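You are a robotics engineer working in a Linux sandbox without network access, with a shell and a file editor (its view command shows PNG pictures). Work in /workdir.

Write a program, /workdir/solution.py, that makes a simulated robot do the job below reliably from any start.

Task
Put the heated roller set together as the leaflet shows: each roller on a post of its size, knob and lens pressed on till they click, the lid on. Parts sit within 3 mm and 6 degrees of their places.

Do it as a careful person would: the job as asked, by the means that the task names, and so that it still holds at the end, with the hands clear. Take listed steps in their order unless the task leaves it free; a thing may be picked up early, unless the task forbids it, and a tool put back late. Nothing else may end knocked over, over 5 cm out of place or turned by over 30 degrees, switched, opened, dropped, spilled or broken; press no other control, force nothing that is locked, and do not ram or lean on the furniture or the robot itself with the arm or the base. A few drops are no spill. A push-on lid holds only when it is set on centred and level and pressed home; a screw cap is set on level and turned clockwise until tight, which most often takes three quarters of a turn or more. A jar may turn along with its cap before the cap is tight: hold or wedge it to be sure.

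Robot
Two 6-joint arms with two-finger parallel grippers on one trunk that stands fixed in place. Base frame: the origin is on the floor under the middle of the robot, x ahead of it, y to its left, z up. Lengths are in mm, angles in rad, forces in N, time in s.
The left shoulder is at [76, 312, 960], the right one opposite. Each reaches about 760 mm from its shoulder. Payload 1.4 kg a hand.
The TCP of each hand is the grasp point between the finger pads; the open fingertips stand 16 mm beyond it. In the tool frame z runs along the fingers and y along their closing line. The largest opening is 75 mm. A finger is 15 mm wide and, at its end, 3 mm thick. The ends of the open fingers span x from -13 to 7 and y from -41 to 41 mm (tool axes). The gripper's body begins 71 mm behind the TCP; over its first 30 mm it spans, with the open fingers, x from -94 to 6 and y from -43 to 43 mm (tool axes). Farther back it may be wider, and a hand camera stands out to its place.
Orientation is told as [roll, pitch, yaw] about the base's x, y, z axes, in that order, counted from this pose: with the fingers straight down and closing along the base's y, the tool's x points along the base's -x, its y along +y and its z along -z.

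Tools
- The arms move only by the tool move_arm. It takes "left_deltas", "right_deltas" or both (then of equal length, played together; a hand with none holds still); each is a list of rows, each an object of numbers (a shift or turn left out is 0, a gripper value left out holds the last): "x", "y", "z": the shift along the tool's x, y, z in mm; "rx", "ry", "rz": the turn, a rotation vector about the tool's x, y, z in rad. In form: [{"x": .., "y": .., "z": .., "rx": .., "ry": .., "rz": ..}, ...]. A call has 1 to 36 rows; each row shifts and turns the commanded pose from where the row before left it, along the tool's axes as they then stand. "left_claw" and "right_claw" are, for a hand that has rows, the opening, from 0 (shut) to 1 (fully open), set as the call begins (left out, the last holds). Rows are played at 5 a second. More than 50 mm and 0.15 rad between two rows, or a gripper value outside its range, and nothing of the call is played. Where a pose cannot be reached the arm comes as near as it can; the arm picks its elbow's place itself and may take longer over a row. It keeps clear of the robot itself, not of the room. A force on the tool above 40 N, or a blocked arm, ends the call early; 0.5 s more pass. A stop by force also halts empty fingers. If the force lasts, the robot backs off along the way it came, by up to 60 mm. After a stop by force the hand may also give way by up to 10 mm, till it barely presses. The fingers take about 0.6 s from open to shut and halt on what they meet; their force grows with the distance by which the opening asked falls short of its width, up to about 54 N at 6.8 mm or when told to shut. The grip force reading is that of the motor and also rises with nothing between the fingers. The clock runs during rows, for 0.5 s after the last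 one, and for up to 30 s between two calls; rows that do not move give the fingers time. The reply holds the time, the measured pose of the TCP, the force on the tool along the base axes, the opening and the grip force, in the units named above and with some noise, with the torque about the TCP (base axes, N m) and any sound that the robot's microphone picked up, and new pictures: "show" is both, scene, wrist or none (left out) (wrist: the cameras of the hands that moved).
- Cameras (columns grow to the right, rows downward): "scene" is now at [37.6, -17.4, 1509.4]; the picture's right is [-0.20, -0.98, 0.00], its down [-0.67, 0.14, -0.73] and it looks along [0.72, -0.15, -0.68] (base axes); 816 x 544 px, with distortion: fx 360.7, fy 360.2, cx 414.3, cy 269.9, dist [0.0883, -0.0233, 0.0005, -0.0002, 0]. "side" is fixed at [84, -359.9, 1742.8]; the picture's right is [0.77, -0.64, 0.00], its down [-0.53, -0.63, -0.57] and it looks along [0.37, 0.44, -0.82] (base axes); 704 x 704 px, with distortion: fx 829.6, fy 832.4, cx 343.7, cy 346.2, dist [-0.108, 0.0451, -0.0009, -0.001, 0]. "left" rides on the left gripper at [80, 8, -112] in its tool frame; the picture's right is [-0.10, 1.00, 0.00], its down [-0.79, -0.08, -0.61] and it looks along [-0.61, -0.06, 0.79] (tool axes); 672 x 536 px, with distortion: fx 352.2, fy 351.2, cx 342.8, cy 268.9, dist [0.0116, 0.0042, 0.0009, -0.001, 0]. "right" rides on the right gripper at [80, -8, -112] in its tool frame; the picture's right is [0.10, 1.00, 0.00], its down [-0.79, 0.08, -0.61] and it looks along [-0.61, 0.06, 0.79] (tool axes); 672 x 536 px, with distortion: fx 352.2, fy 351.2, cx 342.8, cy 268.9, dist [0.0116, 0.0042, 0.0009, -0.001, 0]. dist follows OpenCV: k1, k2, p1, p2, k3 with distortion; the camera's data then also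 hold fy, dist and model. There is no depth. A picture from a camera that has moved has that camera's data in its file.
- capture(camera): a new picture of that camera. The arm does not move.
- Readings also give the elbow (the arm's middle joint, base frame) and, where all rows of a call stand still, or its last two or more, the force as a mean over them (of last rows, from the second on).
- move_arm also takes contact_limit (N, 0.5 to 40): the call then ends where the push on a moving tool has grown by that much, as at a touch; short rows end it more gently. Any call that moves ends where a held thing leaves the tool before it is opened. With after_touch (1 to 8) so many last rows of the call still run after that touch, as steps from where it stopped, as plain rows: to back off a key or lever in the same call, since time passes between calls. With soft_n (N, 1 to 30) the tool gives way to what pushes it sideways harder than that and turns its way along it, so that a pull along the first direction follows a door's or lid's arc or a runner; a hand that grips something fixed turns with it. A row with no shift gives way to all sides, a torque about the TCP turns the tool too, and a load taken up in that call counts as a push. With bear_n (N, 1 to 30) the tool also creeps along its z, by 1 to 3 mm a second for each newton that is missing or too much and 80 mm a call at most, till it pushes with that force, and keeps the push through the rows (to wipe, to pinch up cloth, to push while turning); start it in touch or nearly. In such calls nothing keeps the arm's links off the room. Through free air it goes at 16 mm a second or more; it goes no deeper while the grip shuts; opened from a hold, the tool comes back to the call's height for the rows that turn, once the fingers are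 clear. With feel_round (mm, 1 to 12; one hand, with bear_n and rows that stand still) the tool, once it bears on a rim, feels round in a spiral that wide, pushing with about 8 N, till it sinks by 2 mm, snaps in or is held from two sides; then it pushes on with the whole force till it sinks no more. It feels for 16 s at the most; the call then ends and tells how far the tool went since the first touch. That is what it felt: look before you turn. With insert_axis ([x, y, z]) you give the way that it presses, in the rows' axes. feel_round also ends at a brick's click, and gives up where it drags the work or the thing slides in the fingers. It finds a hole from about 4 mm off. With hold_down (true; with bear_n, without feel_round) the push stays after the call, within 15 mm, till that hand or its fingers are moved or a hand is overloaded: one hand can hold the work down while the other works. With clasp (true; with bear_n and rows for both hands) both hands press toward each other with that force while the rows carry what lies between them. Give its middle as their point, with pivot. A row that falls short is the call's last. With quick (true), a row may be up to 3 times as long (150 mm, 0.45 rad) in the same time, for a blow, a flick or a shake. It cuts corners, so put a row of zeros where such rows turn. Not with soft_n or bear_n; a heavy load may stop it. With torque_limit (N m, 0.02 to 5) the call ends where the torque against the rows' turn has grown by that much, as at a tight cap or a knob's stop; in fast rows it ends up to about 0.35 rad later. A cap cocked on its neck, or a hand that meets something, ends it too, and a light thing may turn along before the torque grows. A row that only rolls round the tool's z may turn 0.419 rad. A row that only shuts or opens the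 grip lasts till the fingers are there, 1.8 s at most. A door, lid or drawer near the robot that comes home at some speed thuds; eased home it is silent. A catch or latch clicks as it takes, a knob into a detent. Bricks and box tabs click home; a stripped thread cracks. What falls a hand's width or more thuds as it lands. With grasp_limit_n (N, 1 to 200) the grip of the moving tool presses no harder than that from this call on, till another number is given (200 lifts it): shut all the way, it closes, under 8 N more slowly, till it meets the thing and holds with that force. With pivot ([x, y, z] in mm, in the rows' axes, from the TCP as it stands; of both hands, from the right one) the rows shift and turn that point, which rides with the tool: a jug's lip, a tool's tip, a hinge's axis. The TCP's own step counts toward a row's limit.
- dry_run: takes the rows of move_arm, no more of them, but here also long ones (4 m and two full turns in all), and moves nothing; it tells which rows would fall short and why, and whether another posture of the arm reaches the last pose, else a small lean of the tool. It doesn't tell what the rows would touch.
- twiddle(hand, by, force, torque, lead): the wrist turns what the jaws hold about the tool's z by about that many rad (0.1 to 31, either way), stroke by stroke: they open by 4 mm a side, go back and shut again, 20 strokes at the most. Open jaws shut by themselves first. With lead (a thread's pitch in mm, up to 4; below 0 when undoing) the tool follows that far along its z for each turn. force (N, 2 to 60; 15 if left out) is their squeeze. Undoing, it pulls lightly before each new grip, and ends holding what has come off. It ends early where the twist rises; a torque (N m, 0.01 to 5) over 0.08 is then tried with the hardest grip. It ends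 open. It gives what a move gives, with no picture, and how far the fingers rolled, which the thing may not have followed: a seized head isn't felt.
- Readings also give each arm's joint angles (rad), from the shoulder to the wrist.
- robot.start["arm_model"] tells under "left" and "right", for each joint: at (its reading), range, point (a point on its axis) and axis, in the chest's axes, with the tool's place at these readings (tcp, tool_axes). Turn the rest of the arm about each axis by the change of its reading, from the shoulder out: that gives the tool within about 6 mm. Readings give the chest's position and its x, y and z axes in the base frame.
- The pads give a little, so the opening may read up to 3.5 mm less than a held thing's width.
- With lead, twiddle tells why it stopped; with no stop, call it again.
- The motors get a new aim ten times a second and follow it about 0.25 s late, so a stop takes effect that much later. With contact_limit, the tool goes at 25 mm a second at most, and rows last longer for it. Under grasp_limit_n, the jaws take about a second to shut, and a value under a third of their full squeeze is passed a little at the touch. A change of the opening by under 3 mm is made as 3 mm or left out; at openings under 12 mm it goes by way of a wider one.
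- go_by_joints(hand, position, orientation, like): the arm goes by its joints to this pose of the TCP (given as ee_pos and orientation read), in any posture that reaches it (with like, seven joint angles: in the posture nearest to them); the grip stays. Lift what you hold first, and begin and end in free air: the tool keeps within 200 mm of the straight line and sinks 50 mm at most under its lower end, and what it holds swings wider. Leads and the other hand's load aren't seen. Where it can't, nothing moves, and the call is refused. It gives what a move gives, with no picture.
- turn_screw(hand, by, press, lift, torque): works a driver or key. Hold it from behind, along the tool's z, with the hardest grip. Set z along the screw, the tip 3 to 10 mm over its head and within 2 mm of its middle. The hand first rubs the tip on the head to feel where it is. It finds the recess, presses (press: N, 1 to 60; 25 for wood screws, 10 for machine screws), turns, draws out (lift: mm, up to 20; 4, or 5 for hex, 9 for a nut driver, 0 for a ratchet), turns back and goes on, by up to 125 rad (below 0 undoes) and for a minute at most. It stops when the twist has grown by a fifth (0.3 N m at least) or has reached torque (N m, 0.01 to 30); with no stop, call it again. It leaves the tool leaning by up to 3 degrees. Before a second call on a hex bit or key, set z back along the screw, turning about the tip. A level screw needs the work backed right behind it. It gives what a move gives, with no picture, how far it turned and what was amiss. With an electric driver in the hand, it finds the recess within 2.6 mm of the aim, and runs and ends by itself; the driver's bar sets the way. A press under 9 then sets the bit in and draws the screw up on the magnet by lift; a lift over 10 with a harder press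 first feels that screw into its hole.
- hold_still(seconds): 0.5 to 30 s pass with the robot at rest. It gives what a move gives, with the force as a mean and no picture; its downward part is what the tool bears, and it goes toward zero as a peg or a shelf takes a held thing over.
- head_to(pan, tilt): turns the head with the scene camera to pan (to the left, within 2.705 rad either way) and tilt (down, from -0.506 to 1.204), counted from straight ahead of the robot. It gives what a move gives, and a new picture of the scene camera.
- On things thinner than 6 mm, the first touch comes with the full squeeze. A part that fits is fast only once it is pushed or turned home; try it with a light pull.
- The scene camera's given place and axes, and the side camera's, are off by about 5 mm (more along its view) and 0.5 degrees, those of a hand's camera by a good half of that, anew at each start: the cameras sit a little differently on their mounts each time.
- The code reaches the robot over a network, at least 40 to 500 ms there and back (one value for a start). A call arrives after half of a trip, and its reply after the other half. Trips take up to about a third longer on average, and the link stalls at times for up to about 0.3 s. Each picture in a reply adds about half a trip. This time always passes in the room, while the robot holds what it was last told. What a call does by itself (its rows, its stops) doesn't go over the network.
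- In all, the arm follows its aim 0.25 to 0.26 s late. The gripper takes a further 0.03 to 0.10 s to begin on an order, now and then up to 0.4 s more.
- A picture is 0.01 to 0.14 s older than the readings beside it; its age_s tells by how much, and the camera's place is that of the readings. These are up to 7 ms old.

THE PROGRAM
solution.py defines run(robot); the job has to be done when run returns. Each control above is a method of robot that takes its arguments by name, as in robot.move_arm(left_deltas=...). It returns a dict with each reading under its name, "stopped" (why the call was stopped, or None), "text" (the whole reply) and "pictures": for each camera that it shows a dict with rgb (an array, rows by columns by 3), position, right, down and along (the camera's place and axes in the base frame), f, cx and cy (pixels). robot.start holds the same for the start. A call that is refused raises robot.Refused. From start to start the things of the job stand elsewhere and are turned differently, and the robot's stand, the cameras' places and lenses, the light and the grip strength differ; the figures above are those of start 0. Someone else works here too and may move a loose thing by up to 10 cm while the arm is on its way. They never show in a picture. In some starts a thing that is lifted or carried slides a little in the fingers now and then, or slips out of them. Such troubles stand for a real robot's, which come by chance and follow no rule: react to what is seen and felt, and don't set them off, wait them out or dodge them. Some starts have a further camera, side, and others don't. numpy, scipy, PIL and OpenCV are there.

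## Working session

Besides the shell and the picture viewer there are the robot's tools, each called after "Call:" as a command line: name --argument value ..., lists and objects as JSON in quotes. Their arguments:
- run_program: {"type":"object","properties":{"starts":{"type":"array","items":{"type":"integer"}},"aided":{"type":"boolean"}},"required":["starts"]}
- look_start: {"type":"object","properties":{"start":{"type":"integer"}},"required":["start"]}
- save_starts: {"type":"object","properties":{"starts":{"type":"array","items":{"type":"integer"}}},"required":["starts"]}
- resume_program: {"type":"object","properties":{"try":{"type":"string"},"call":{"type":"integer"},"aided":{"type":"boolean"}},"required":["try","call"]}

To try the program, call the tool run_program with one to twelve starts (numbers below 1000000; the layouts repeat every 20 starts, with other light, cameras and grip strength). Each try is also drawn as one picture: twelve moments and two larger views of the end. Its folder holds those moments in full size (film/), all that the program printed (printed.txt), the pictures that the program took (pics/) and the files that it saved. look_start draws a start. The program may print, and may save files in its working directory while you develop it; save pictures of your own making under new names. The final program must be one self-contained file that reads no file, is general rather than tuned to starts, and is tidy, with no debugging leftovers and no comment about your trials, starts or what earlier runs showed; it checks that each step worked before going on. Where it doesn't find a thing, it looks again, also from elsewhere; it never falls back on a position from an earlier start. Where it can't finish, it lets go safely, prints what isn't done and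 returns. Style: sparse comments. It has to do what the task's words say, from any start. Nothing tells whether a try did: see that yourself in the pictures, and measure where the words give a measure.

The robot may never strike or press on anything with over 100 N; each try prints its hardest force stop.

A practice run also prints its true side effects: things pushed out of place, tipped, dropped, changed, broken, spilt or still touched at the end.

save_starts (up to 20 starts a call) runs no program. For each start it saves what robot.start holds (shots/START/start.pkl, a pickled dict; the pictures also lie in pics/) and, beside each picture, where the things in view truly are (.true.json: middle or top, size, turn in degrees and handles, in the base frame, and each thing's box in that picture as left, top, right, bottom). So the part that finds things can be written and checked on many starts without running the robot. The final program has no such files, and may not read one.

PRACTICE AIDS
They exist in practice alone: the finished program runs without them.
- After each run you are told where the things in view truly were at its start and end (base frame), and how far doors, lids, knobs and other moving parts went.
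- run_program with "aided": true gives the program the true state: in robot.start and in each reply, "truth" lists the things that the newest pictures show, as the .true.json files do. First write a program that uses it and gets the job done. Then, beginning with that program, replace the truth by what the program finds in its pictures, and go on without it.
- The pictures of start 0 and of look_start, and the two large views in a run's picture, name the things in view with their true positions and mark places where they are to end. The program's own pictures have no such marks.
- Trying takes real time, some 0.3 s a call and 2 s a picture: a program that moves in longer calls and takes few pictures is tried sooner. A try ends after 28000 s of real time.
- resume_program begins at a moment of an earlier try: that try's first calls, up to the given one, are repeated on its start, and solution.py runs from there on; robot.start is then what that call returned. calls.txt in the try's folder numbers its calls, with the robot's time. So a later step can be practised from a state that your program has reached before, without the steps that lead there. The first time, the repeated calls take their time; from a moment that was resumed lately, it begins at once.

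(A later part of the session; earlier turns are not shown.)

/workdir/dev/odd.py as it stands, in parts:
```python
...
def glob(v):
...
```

View /workdir/v/a.jpg

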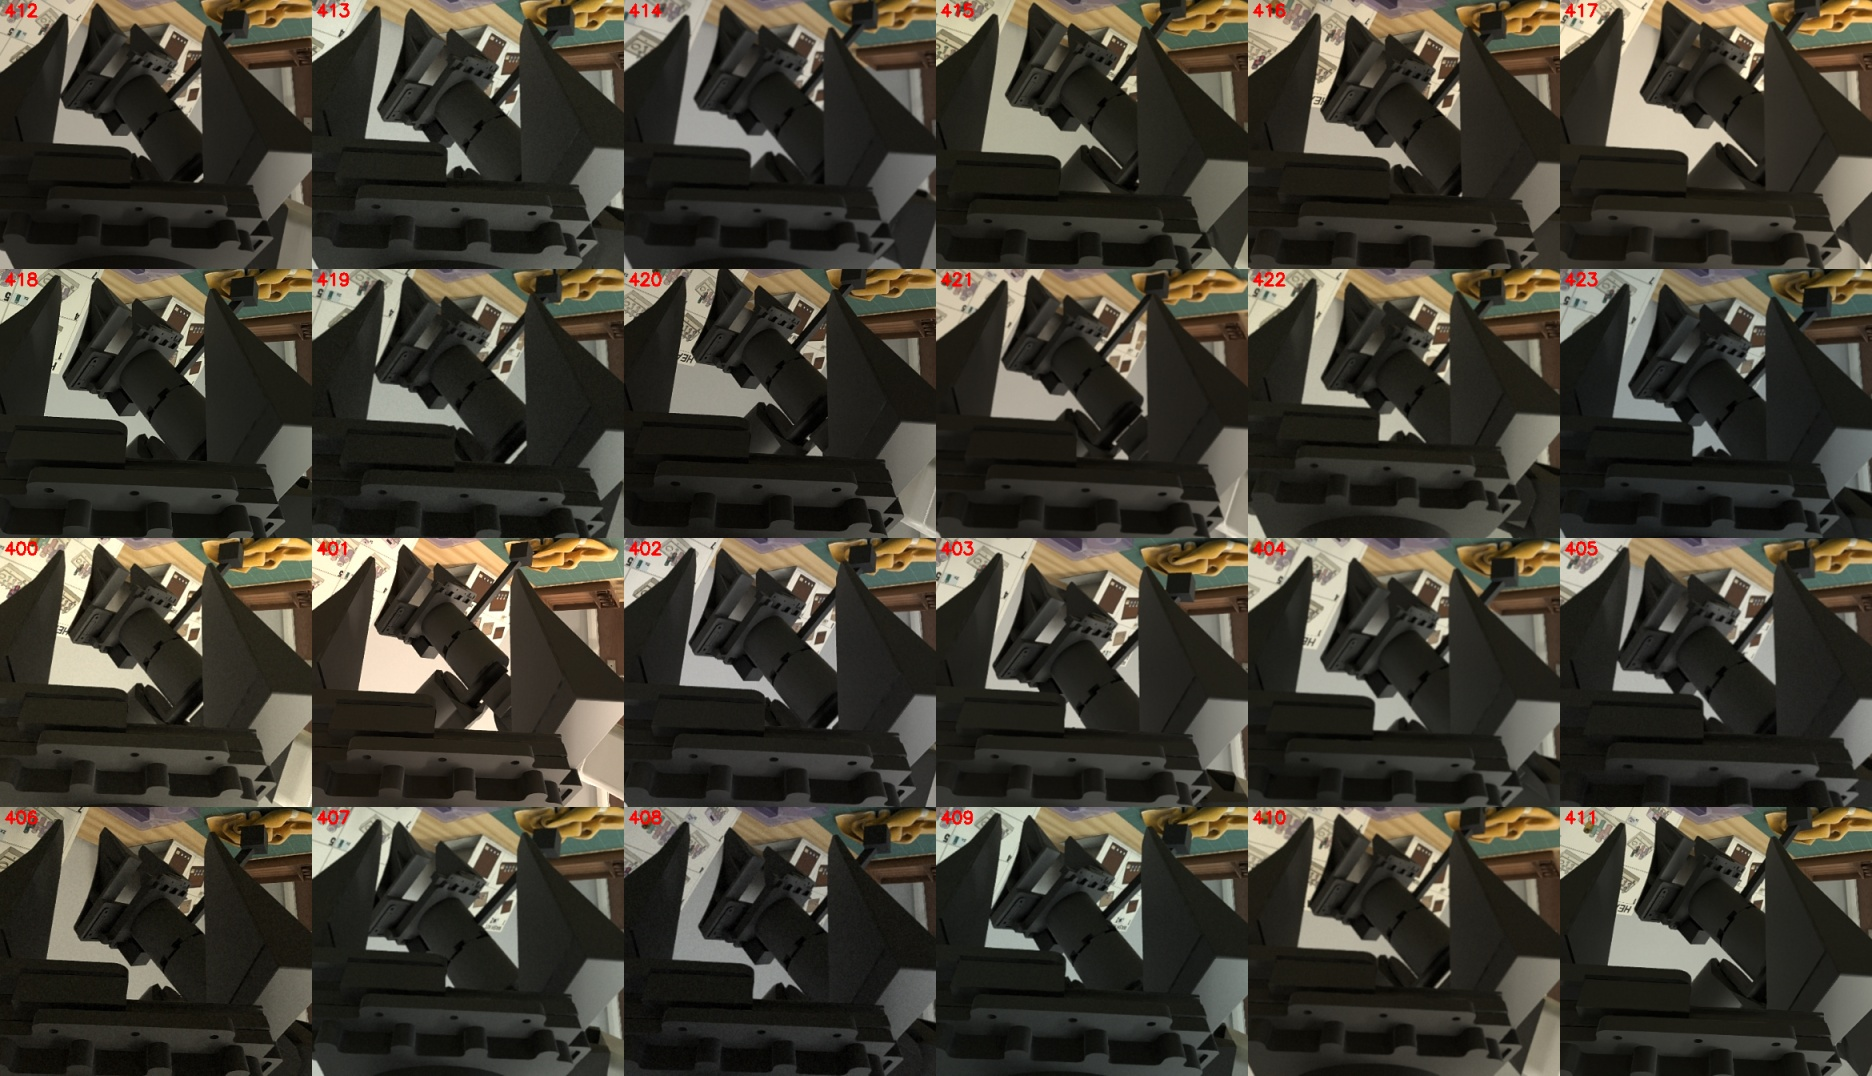

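View /workdir/v/b.jpg

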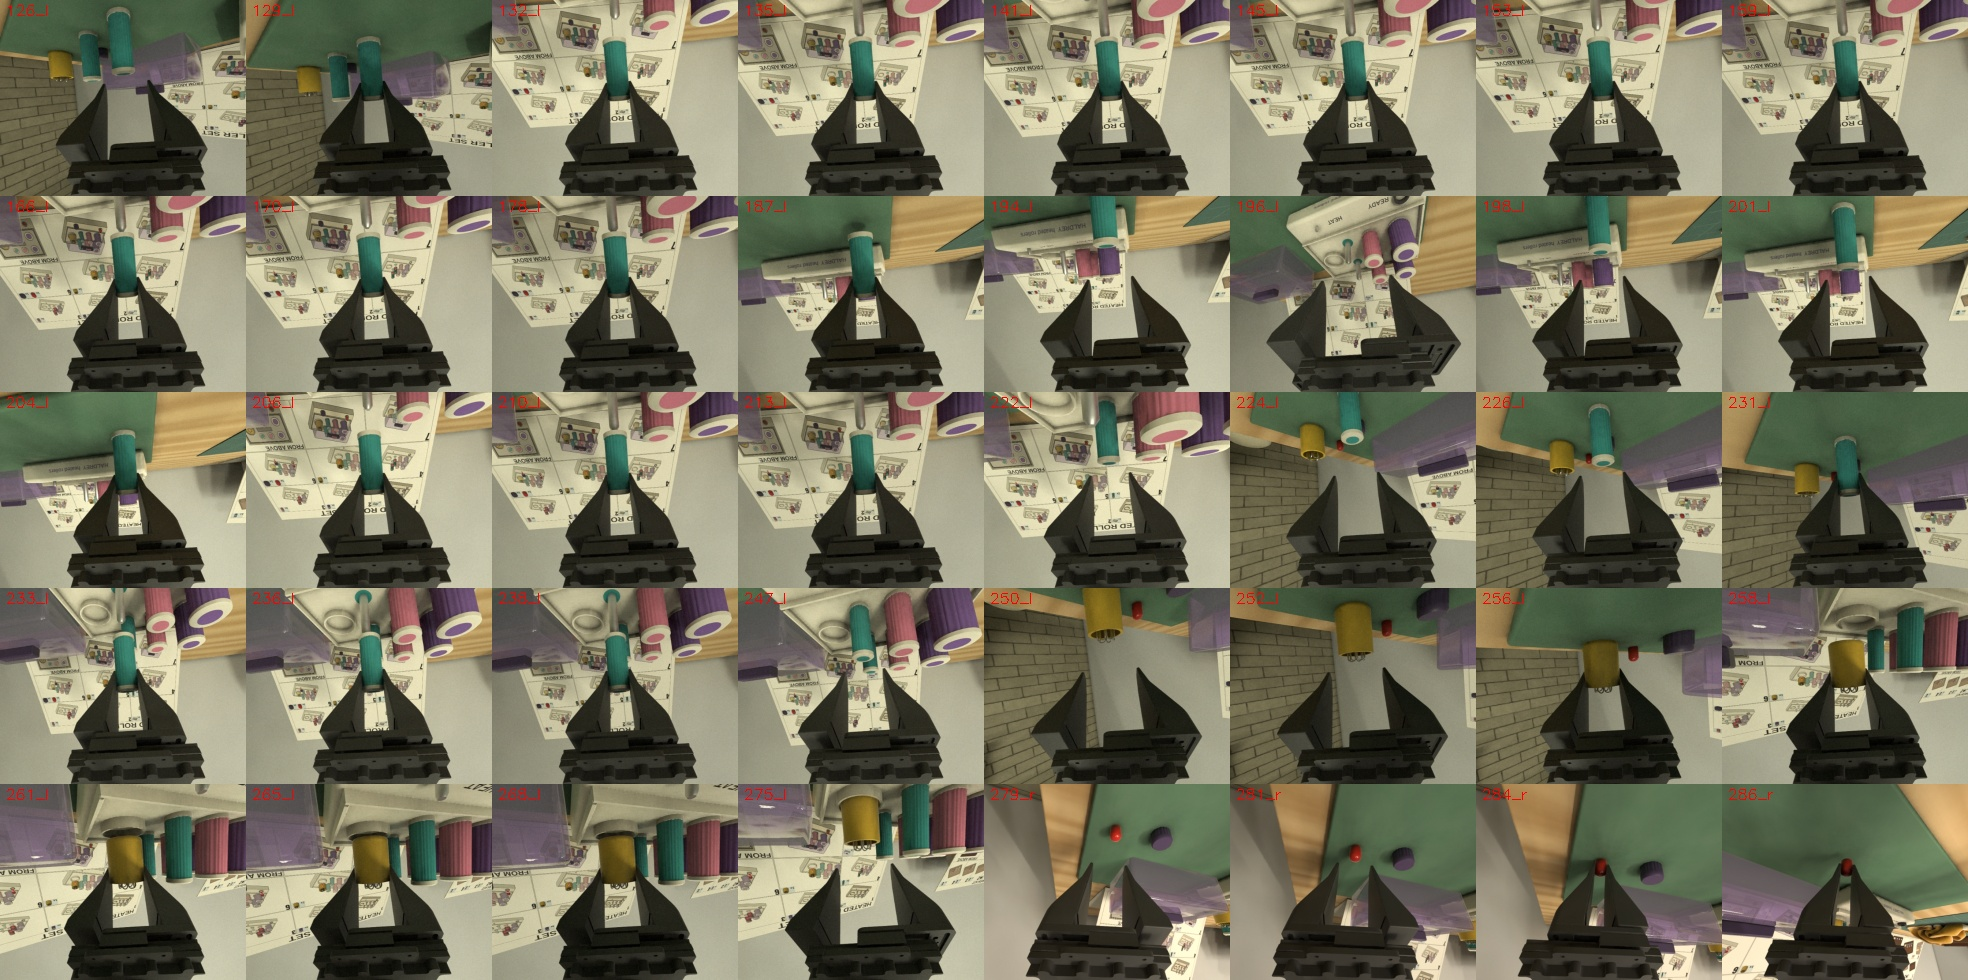

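View /workdir/v/c.jpg

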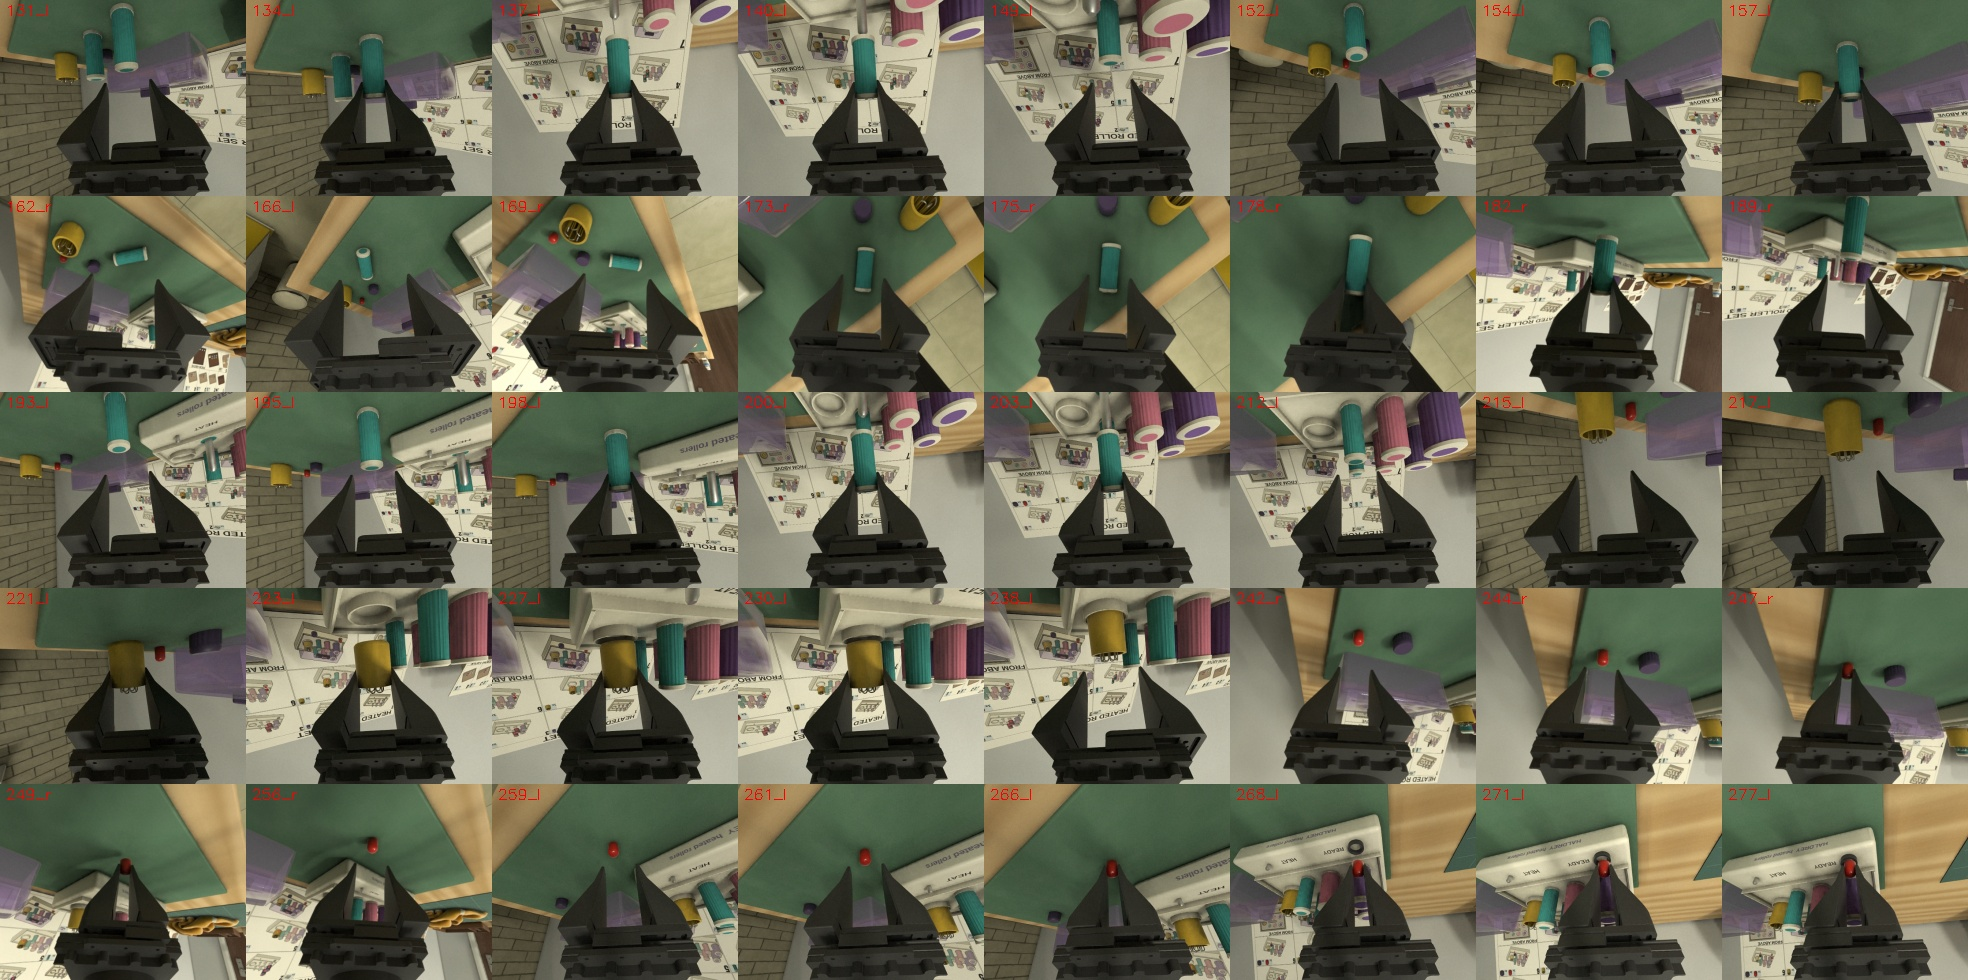

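```bash
cd /workdir && python3 - <<'E'
import glob,cv2,numpy as np
ims=[]
for d in sorted(glob.glob('runs/049_*'))+sorted(glob.glob('runs/051_*')):
    f=sorted(glob.glob(d+'/pics/*.png'))[-1]
    i=cv2.imread(f)[::-1,::-1][290:536,170:480].copy();cv2.putText(i,d[-3:],(5,20),0,.7,(0,0,255),2);ims.append(i)
cv2.imwrite('v/a.jpg',np.vstack([np.hstack(ims[k:k+6]) for k in range(0,24,6)]))
E
md5sum solution.py runs/051_start412/solution.py runs/049_start400/solution.py; grep -nE "open\(|#dev|truth|pickle|imwrite|print\(" solution.py; head -20 solution.py; cat runs/049_*/printed.txt runs/051_*/printed.txt | sort | uniq -c
```

```text
b41fc62895e33adca7d0b3bc1a03d43b  solution.py
b41fc62895e33adca7d0b3bc1a03d43b  runs/051_start412/solution.py
b41fc62895e33adca7d0b3bc1a03d43b  runs/049_start400/solution.py
1690:                print(f'Trying again: {trouble}.')
1719:        print(f'Stopped: {trouble}.')
1725:        print(f'The hands could not be cleared: {trouble}.')
1727:    print('Not done: ' + ', '.join(left) + '.' if left else 'The roller set is put together.')
"""Puts the heated roller set together in the leaflet's order. Lengths in mm, angles in rad."""
import itertools
import re

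import cv2
import numpy as np
from scipy.spatial import ConvexHull
from scipy.spatial.transform import Rotation

DEG = np.pi / 180
UP = np.array([0., 0., 1.])


class Trouble(Exception):
    """A step didn't work."""


def vec(*values):
    return np.array(values, float)

     24 The roller set is put together.
      2 Trying again: the fingers do not get round the lid.
      3 Trying again: the large roller is not where it was.
      1 Trying again: the left arm was held up.
      1 Trying again: the lens has not clicked.
      6 Trying again: the lid has slipped out.
      2 Trying again: the lid is not where it was.
      1 Trying again: the pin cup has slipped out.
      1 Trying again: the small roller does not go in.
      1 Trying again: the small roller has slipped out.
```

View /workdir/v/a.jpg

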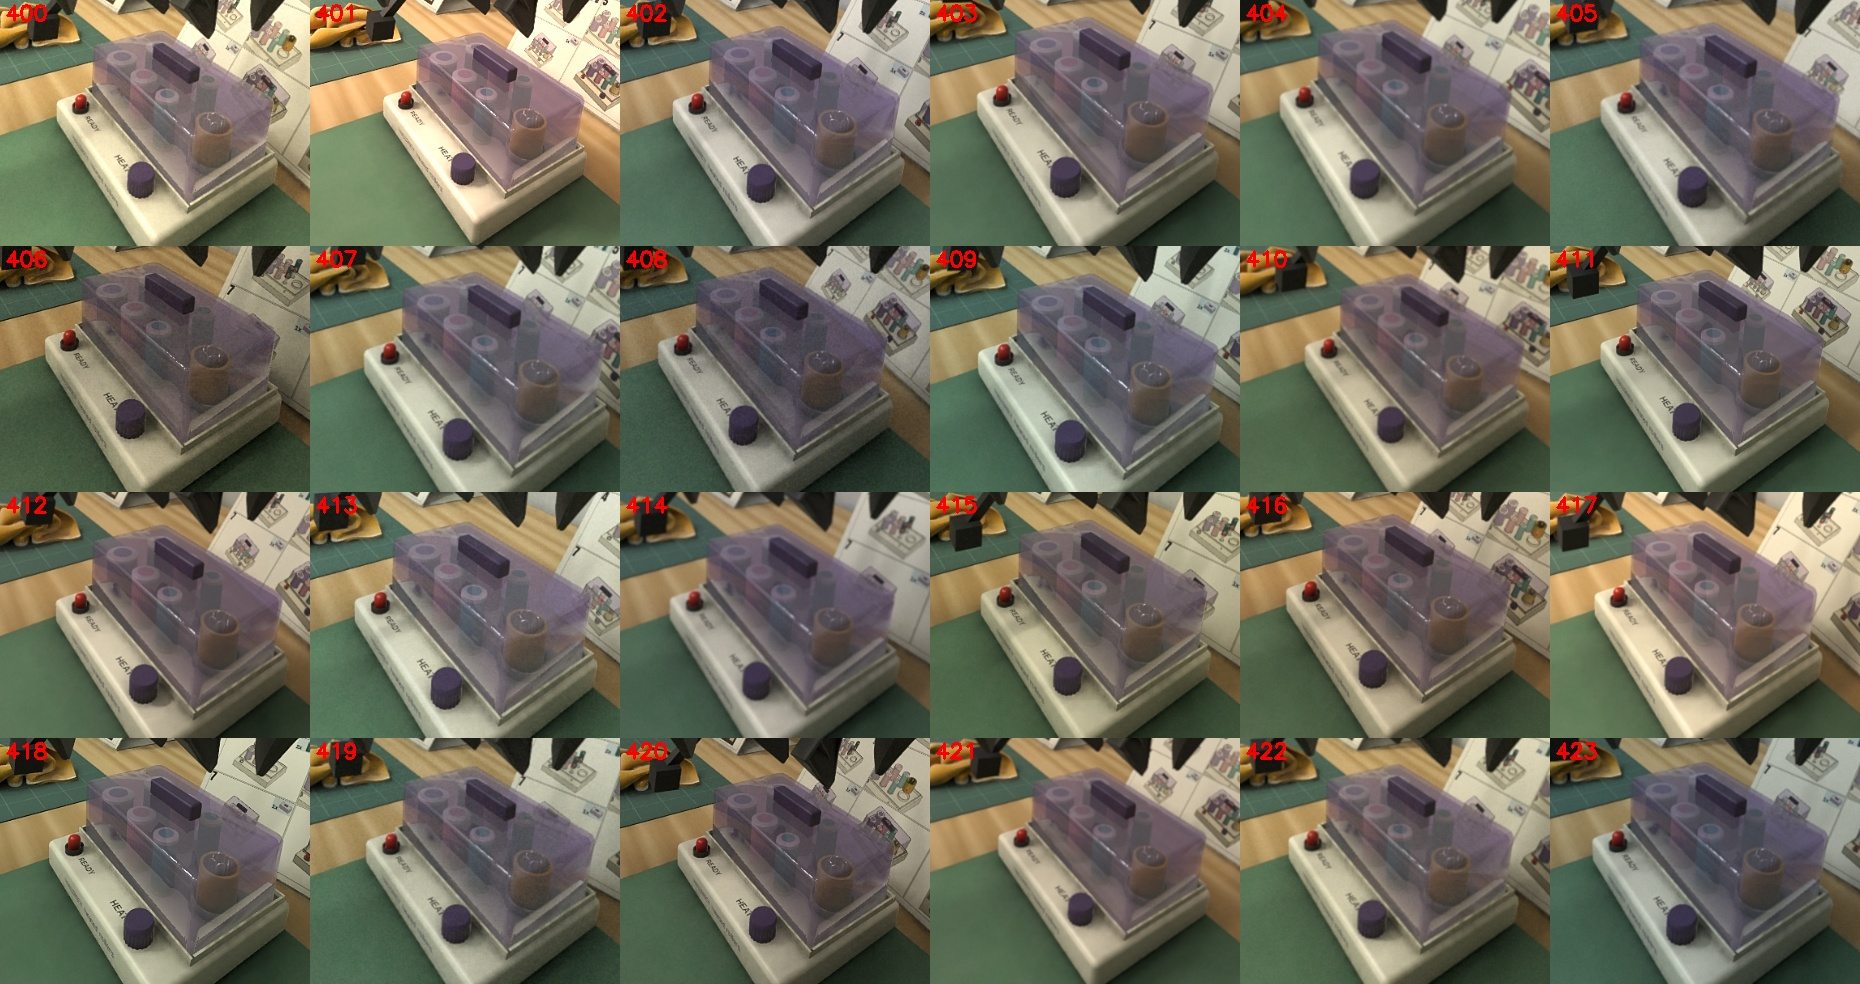

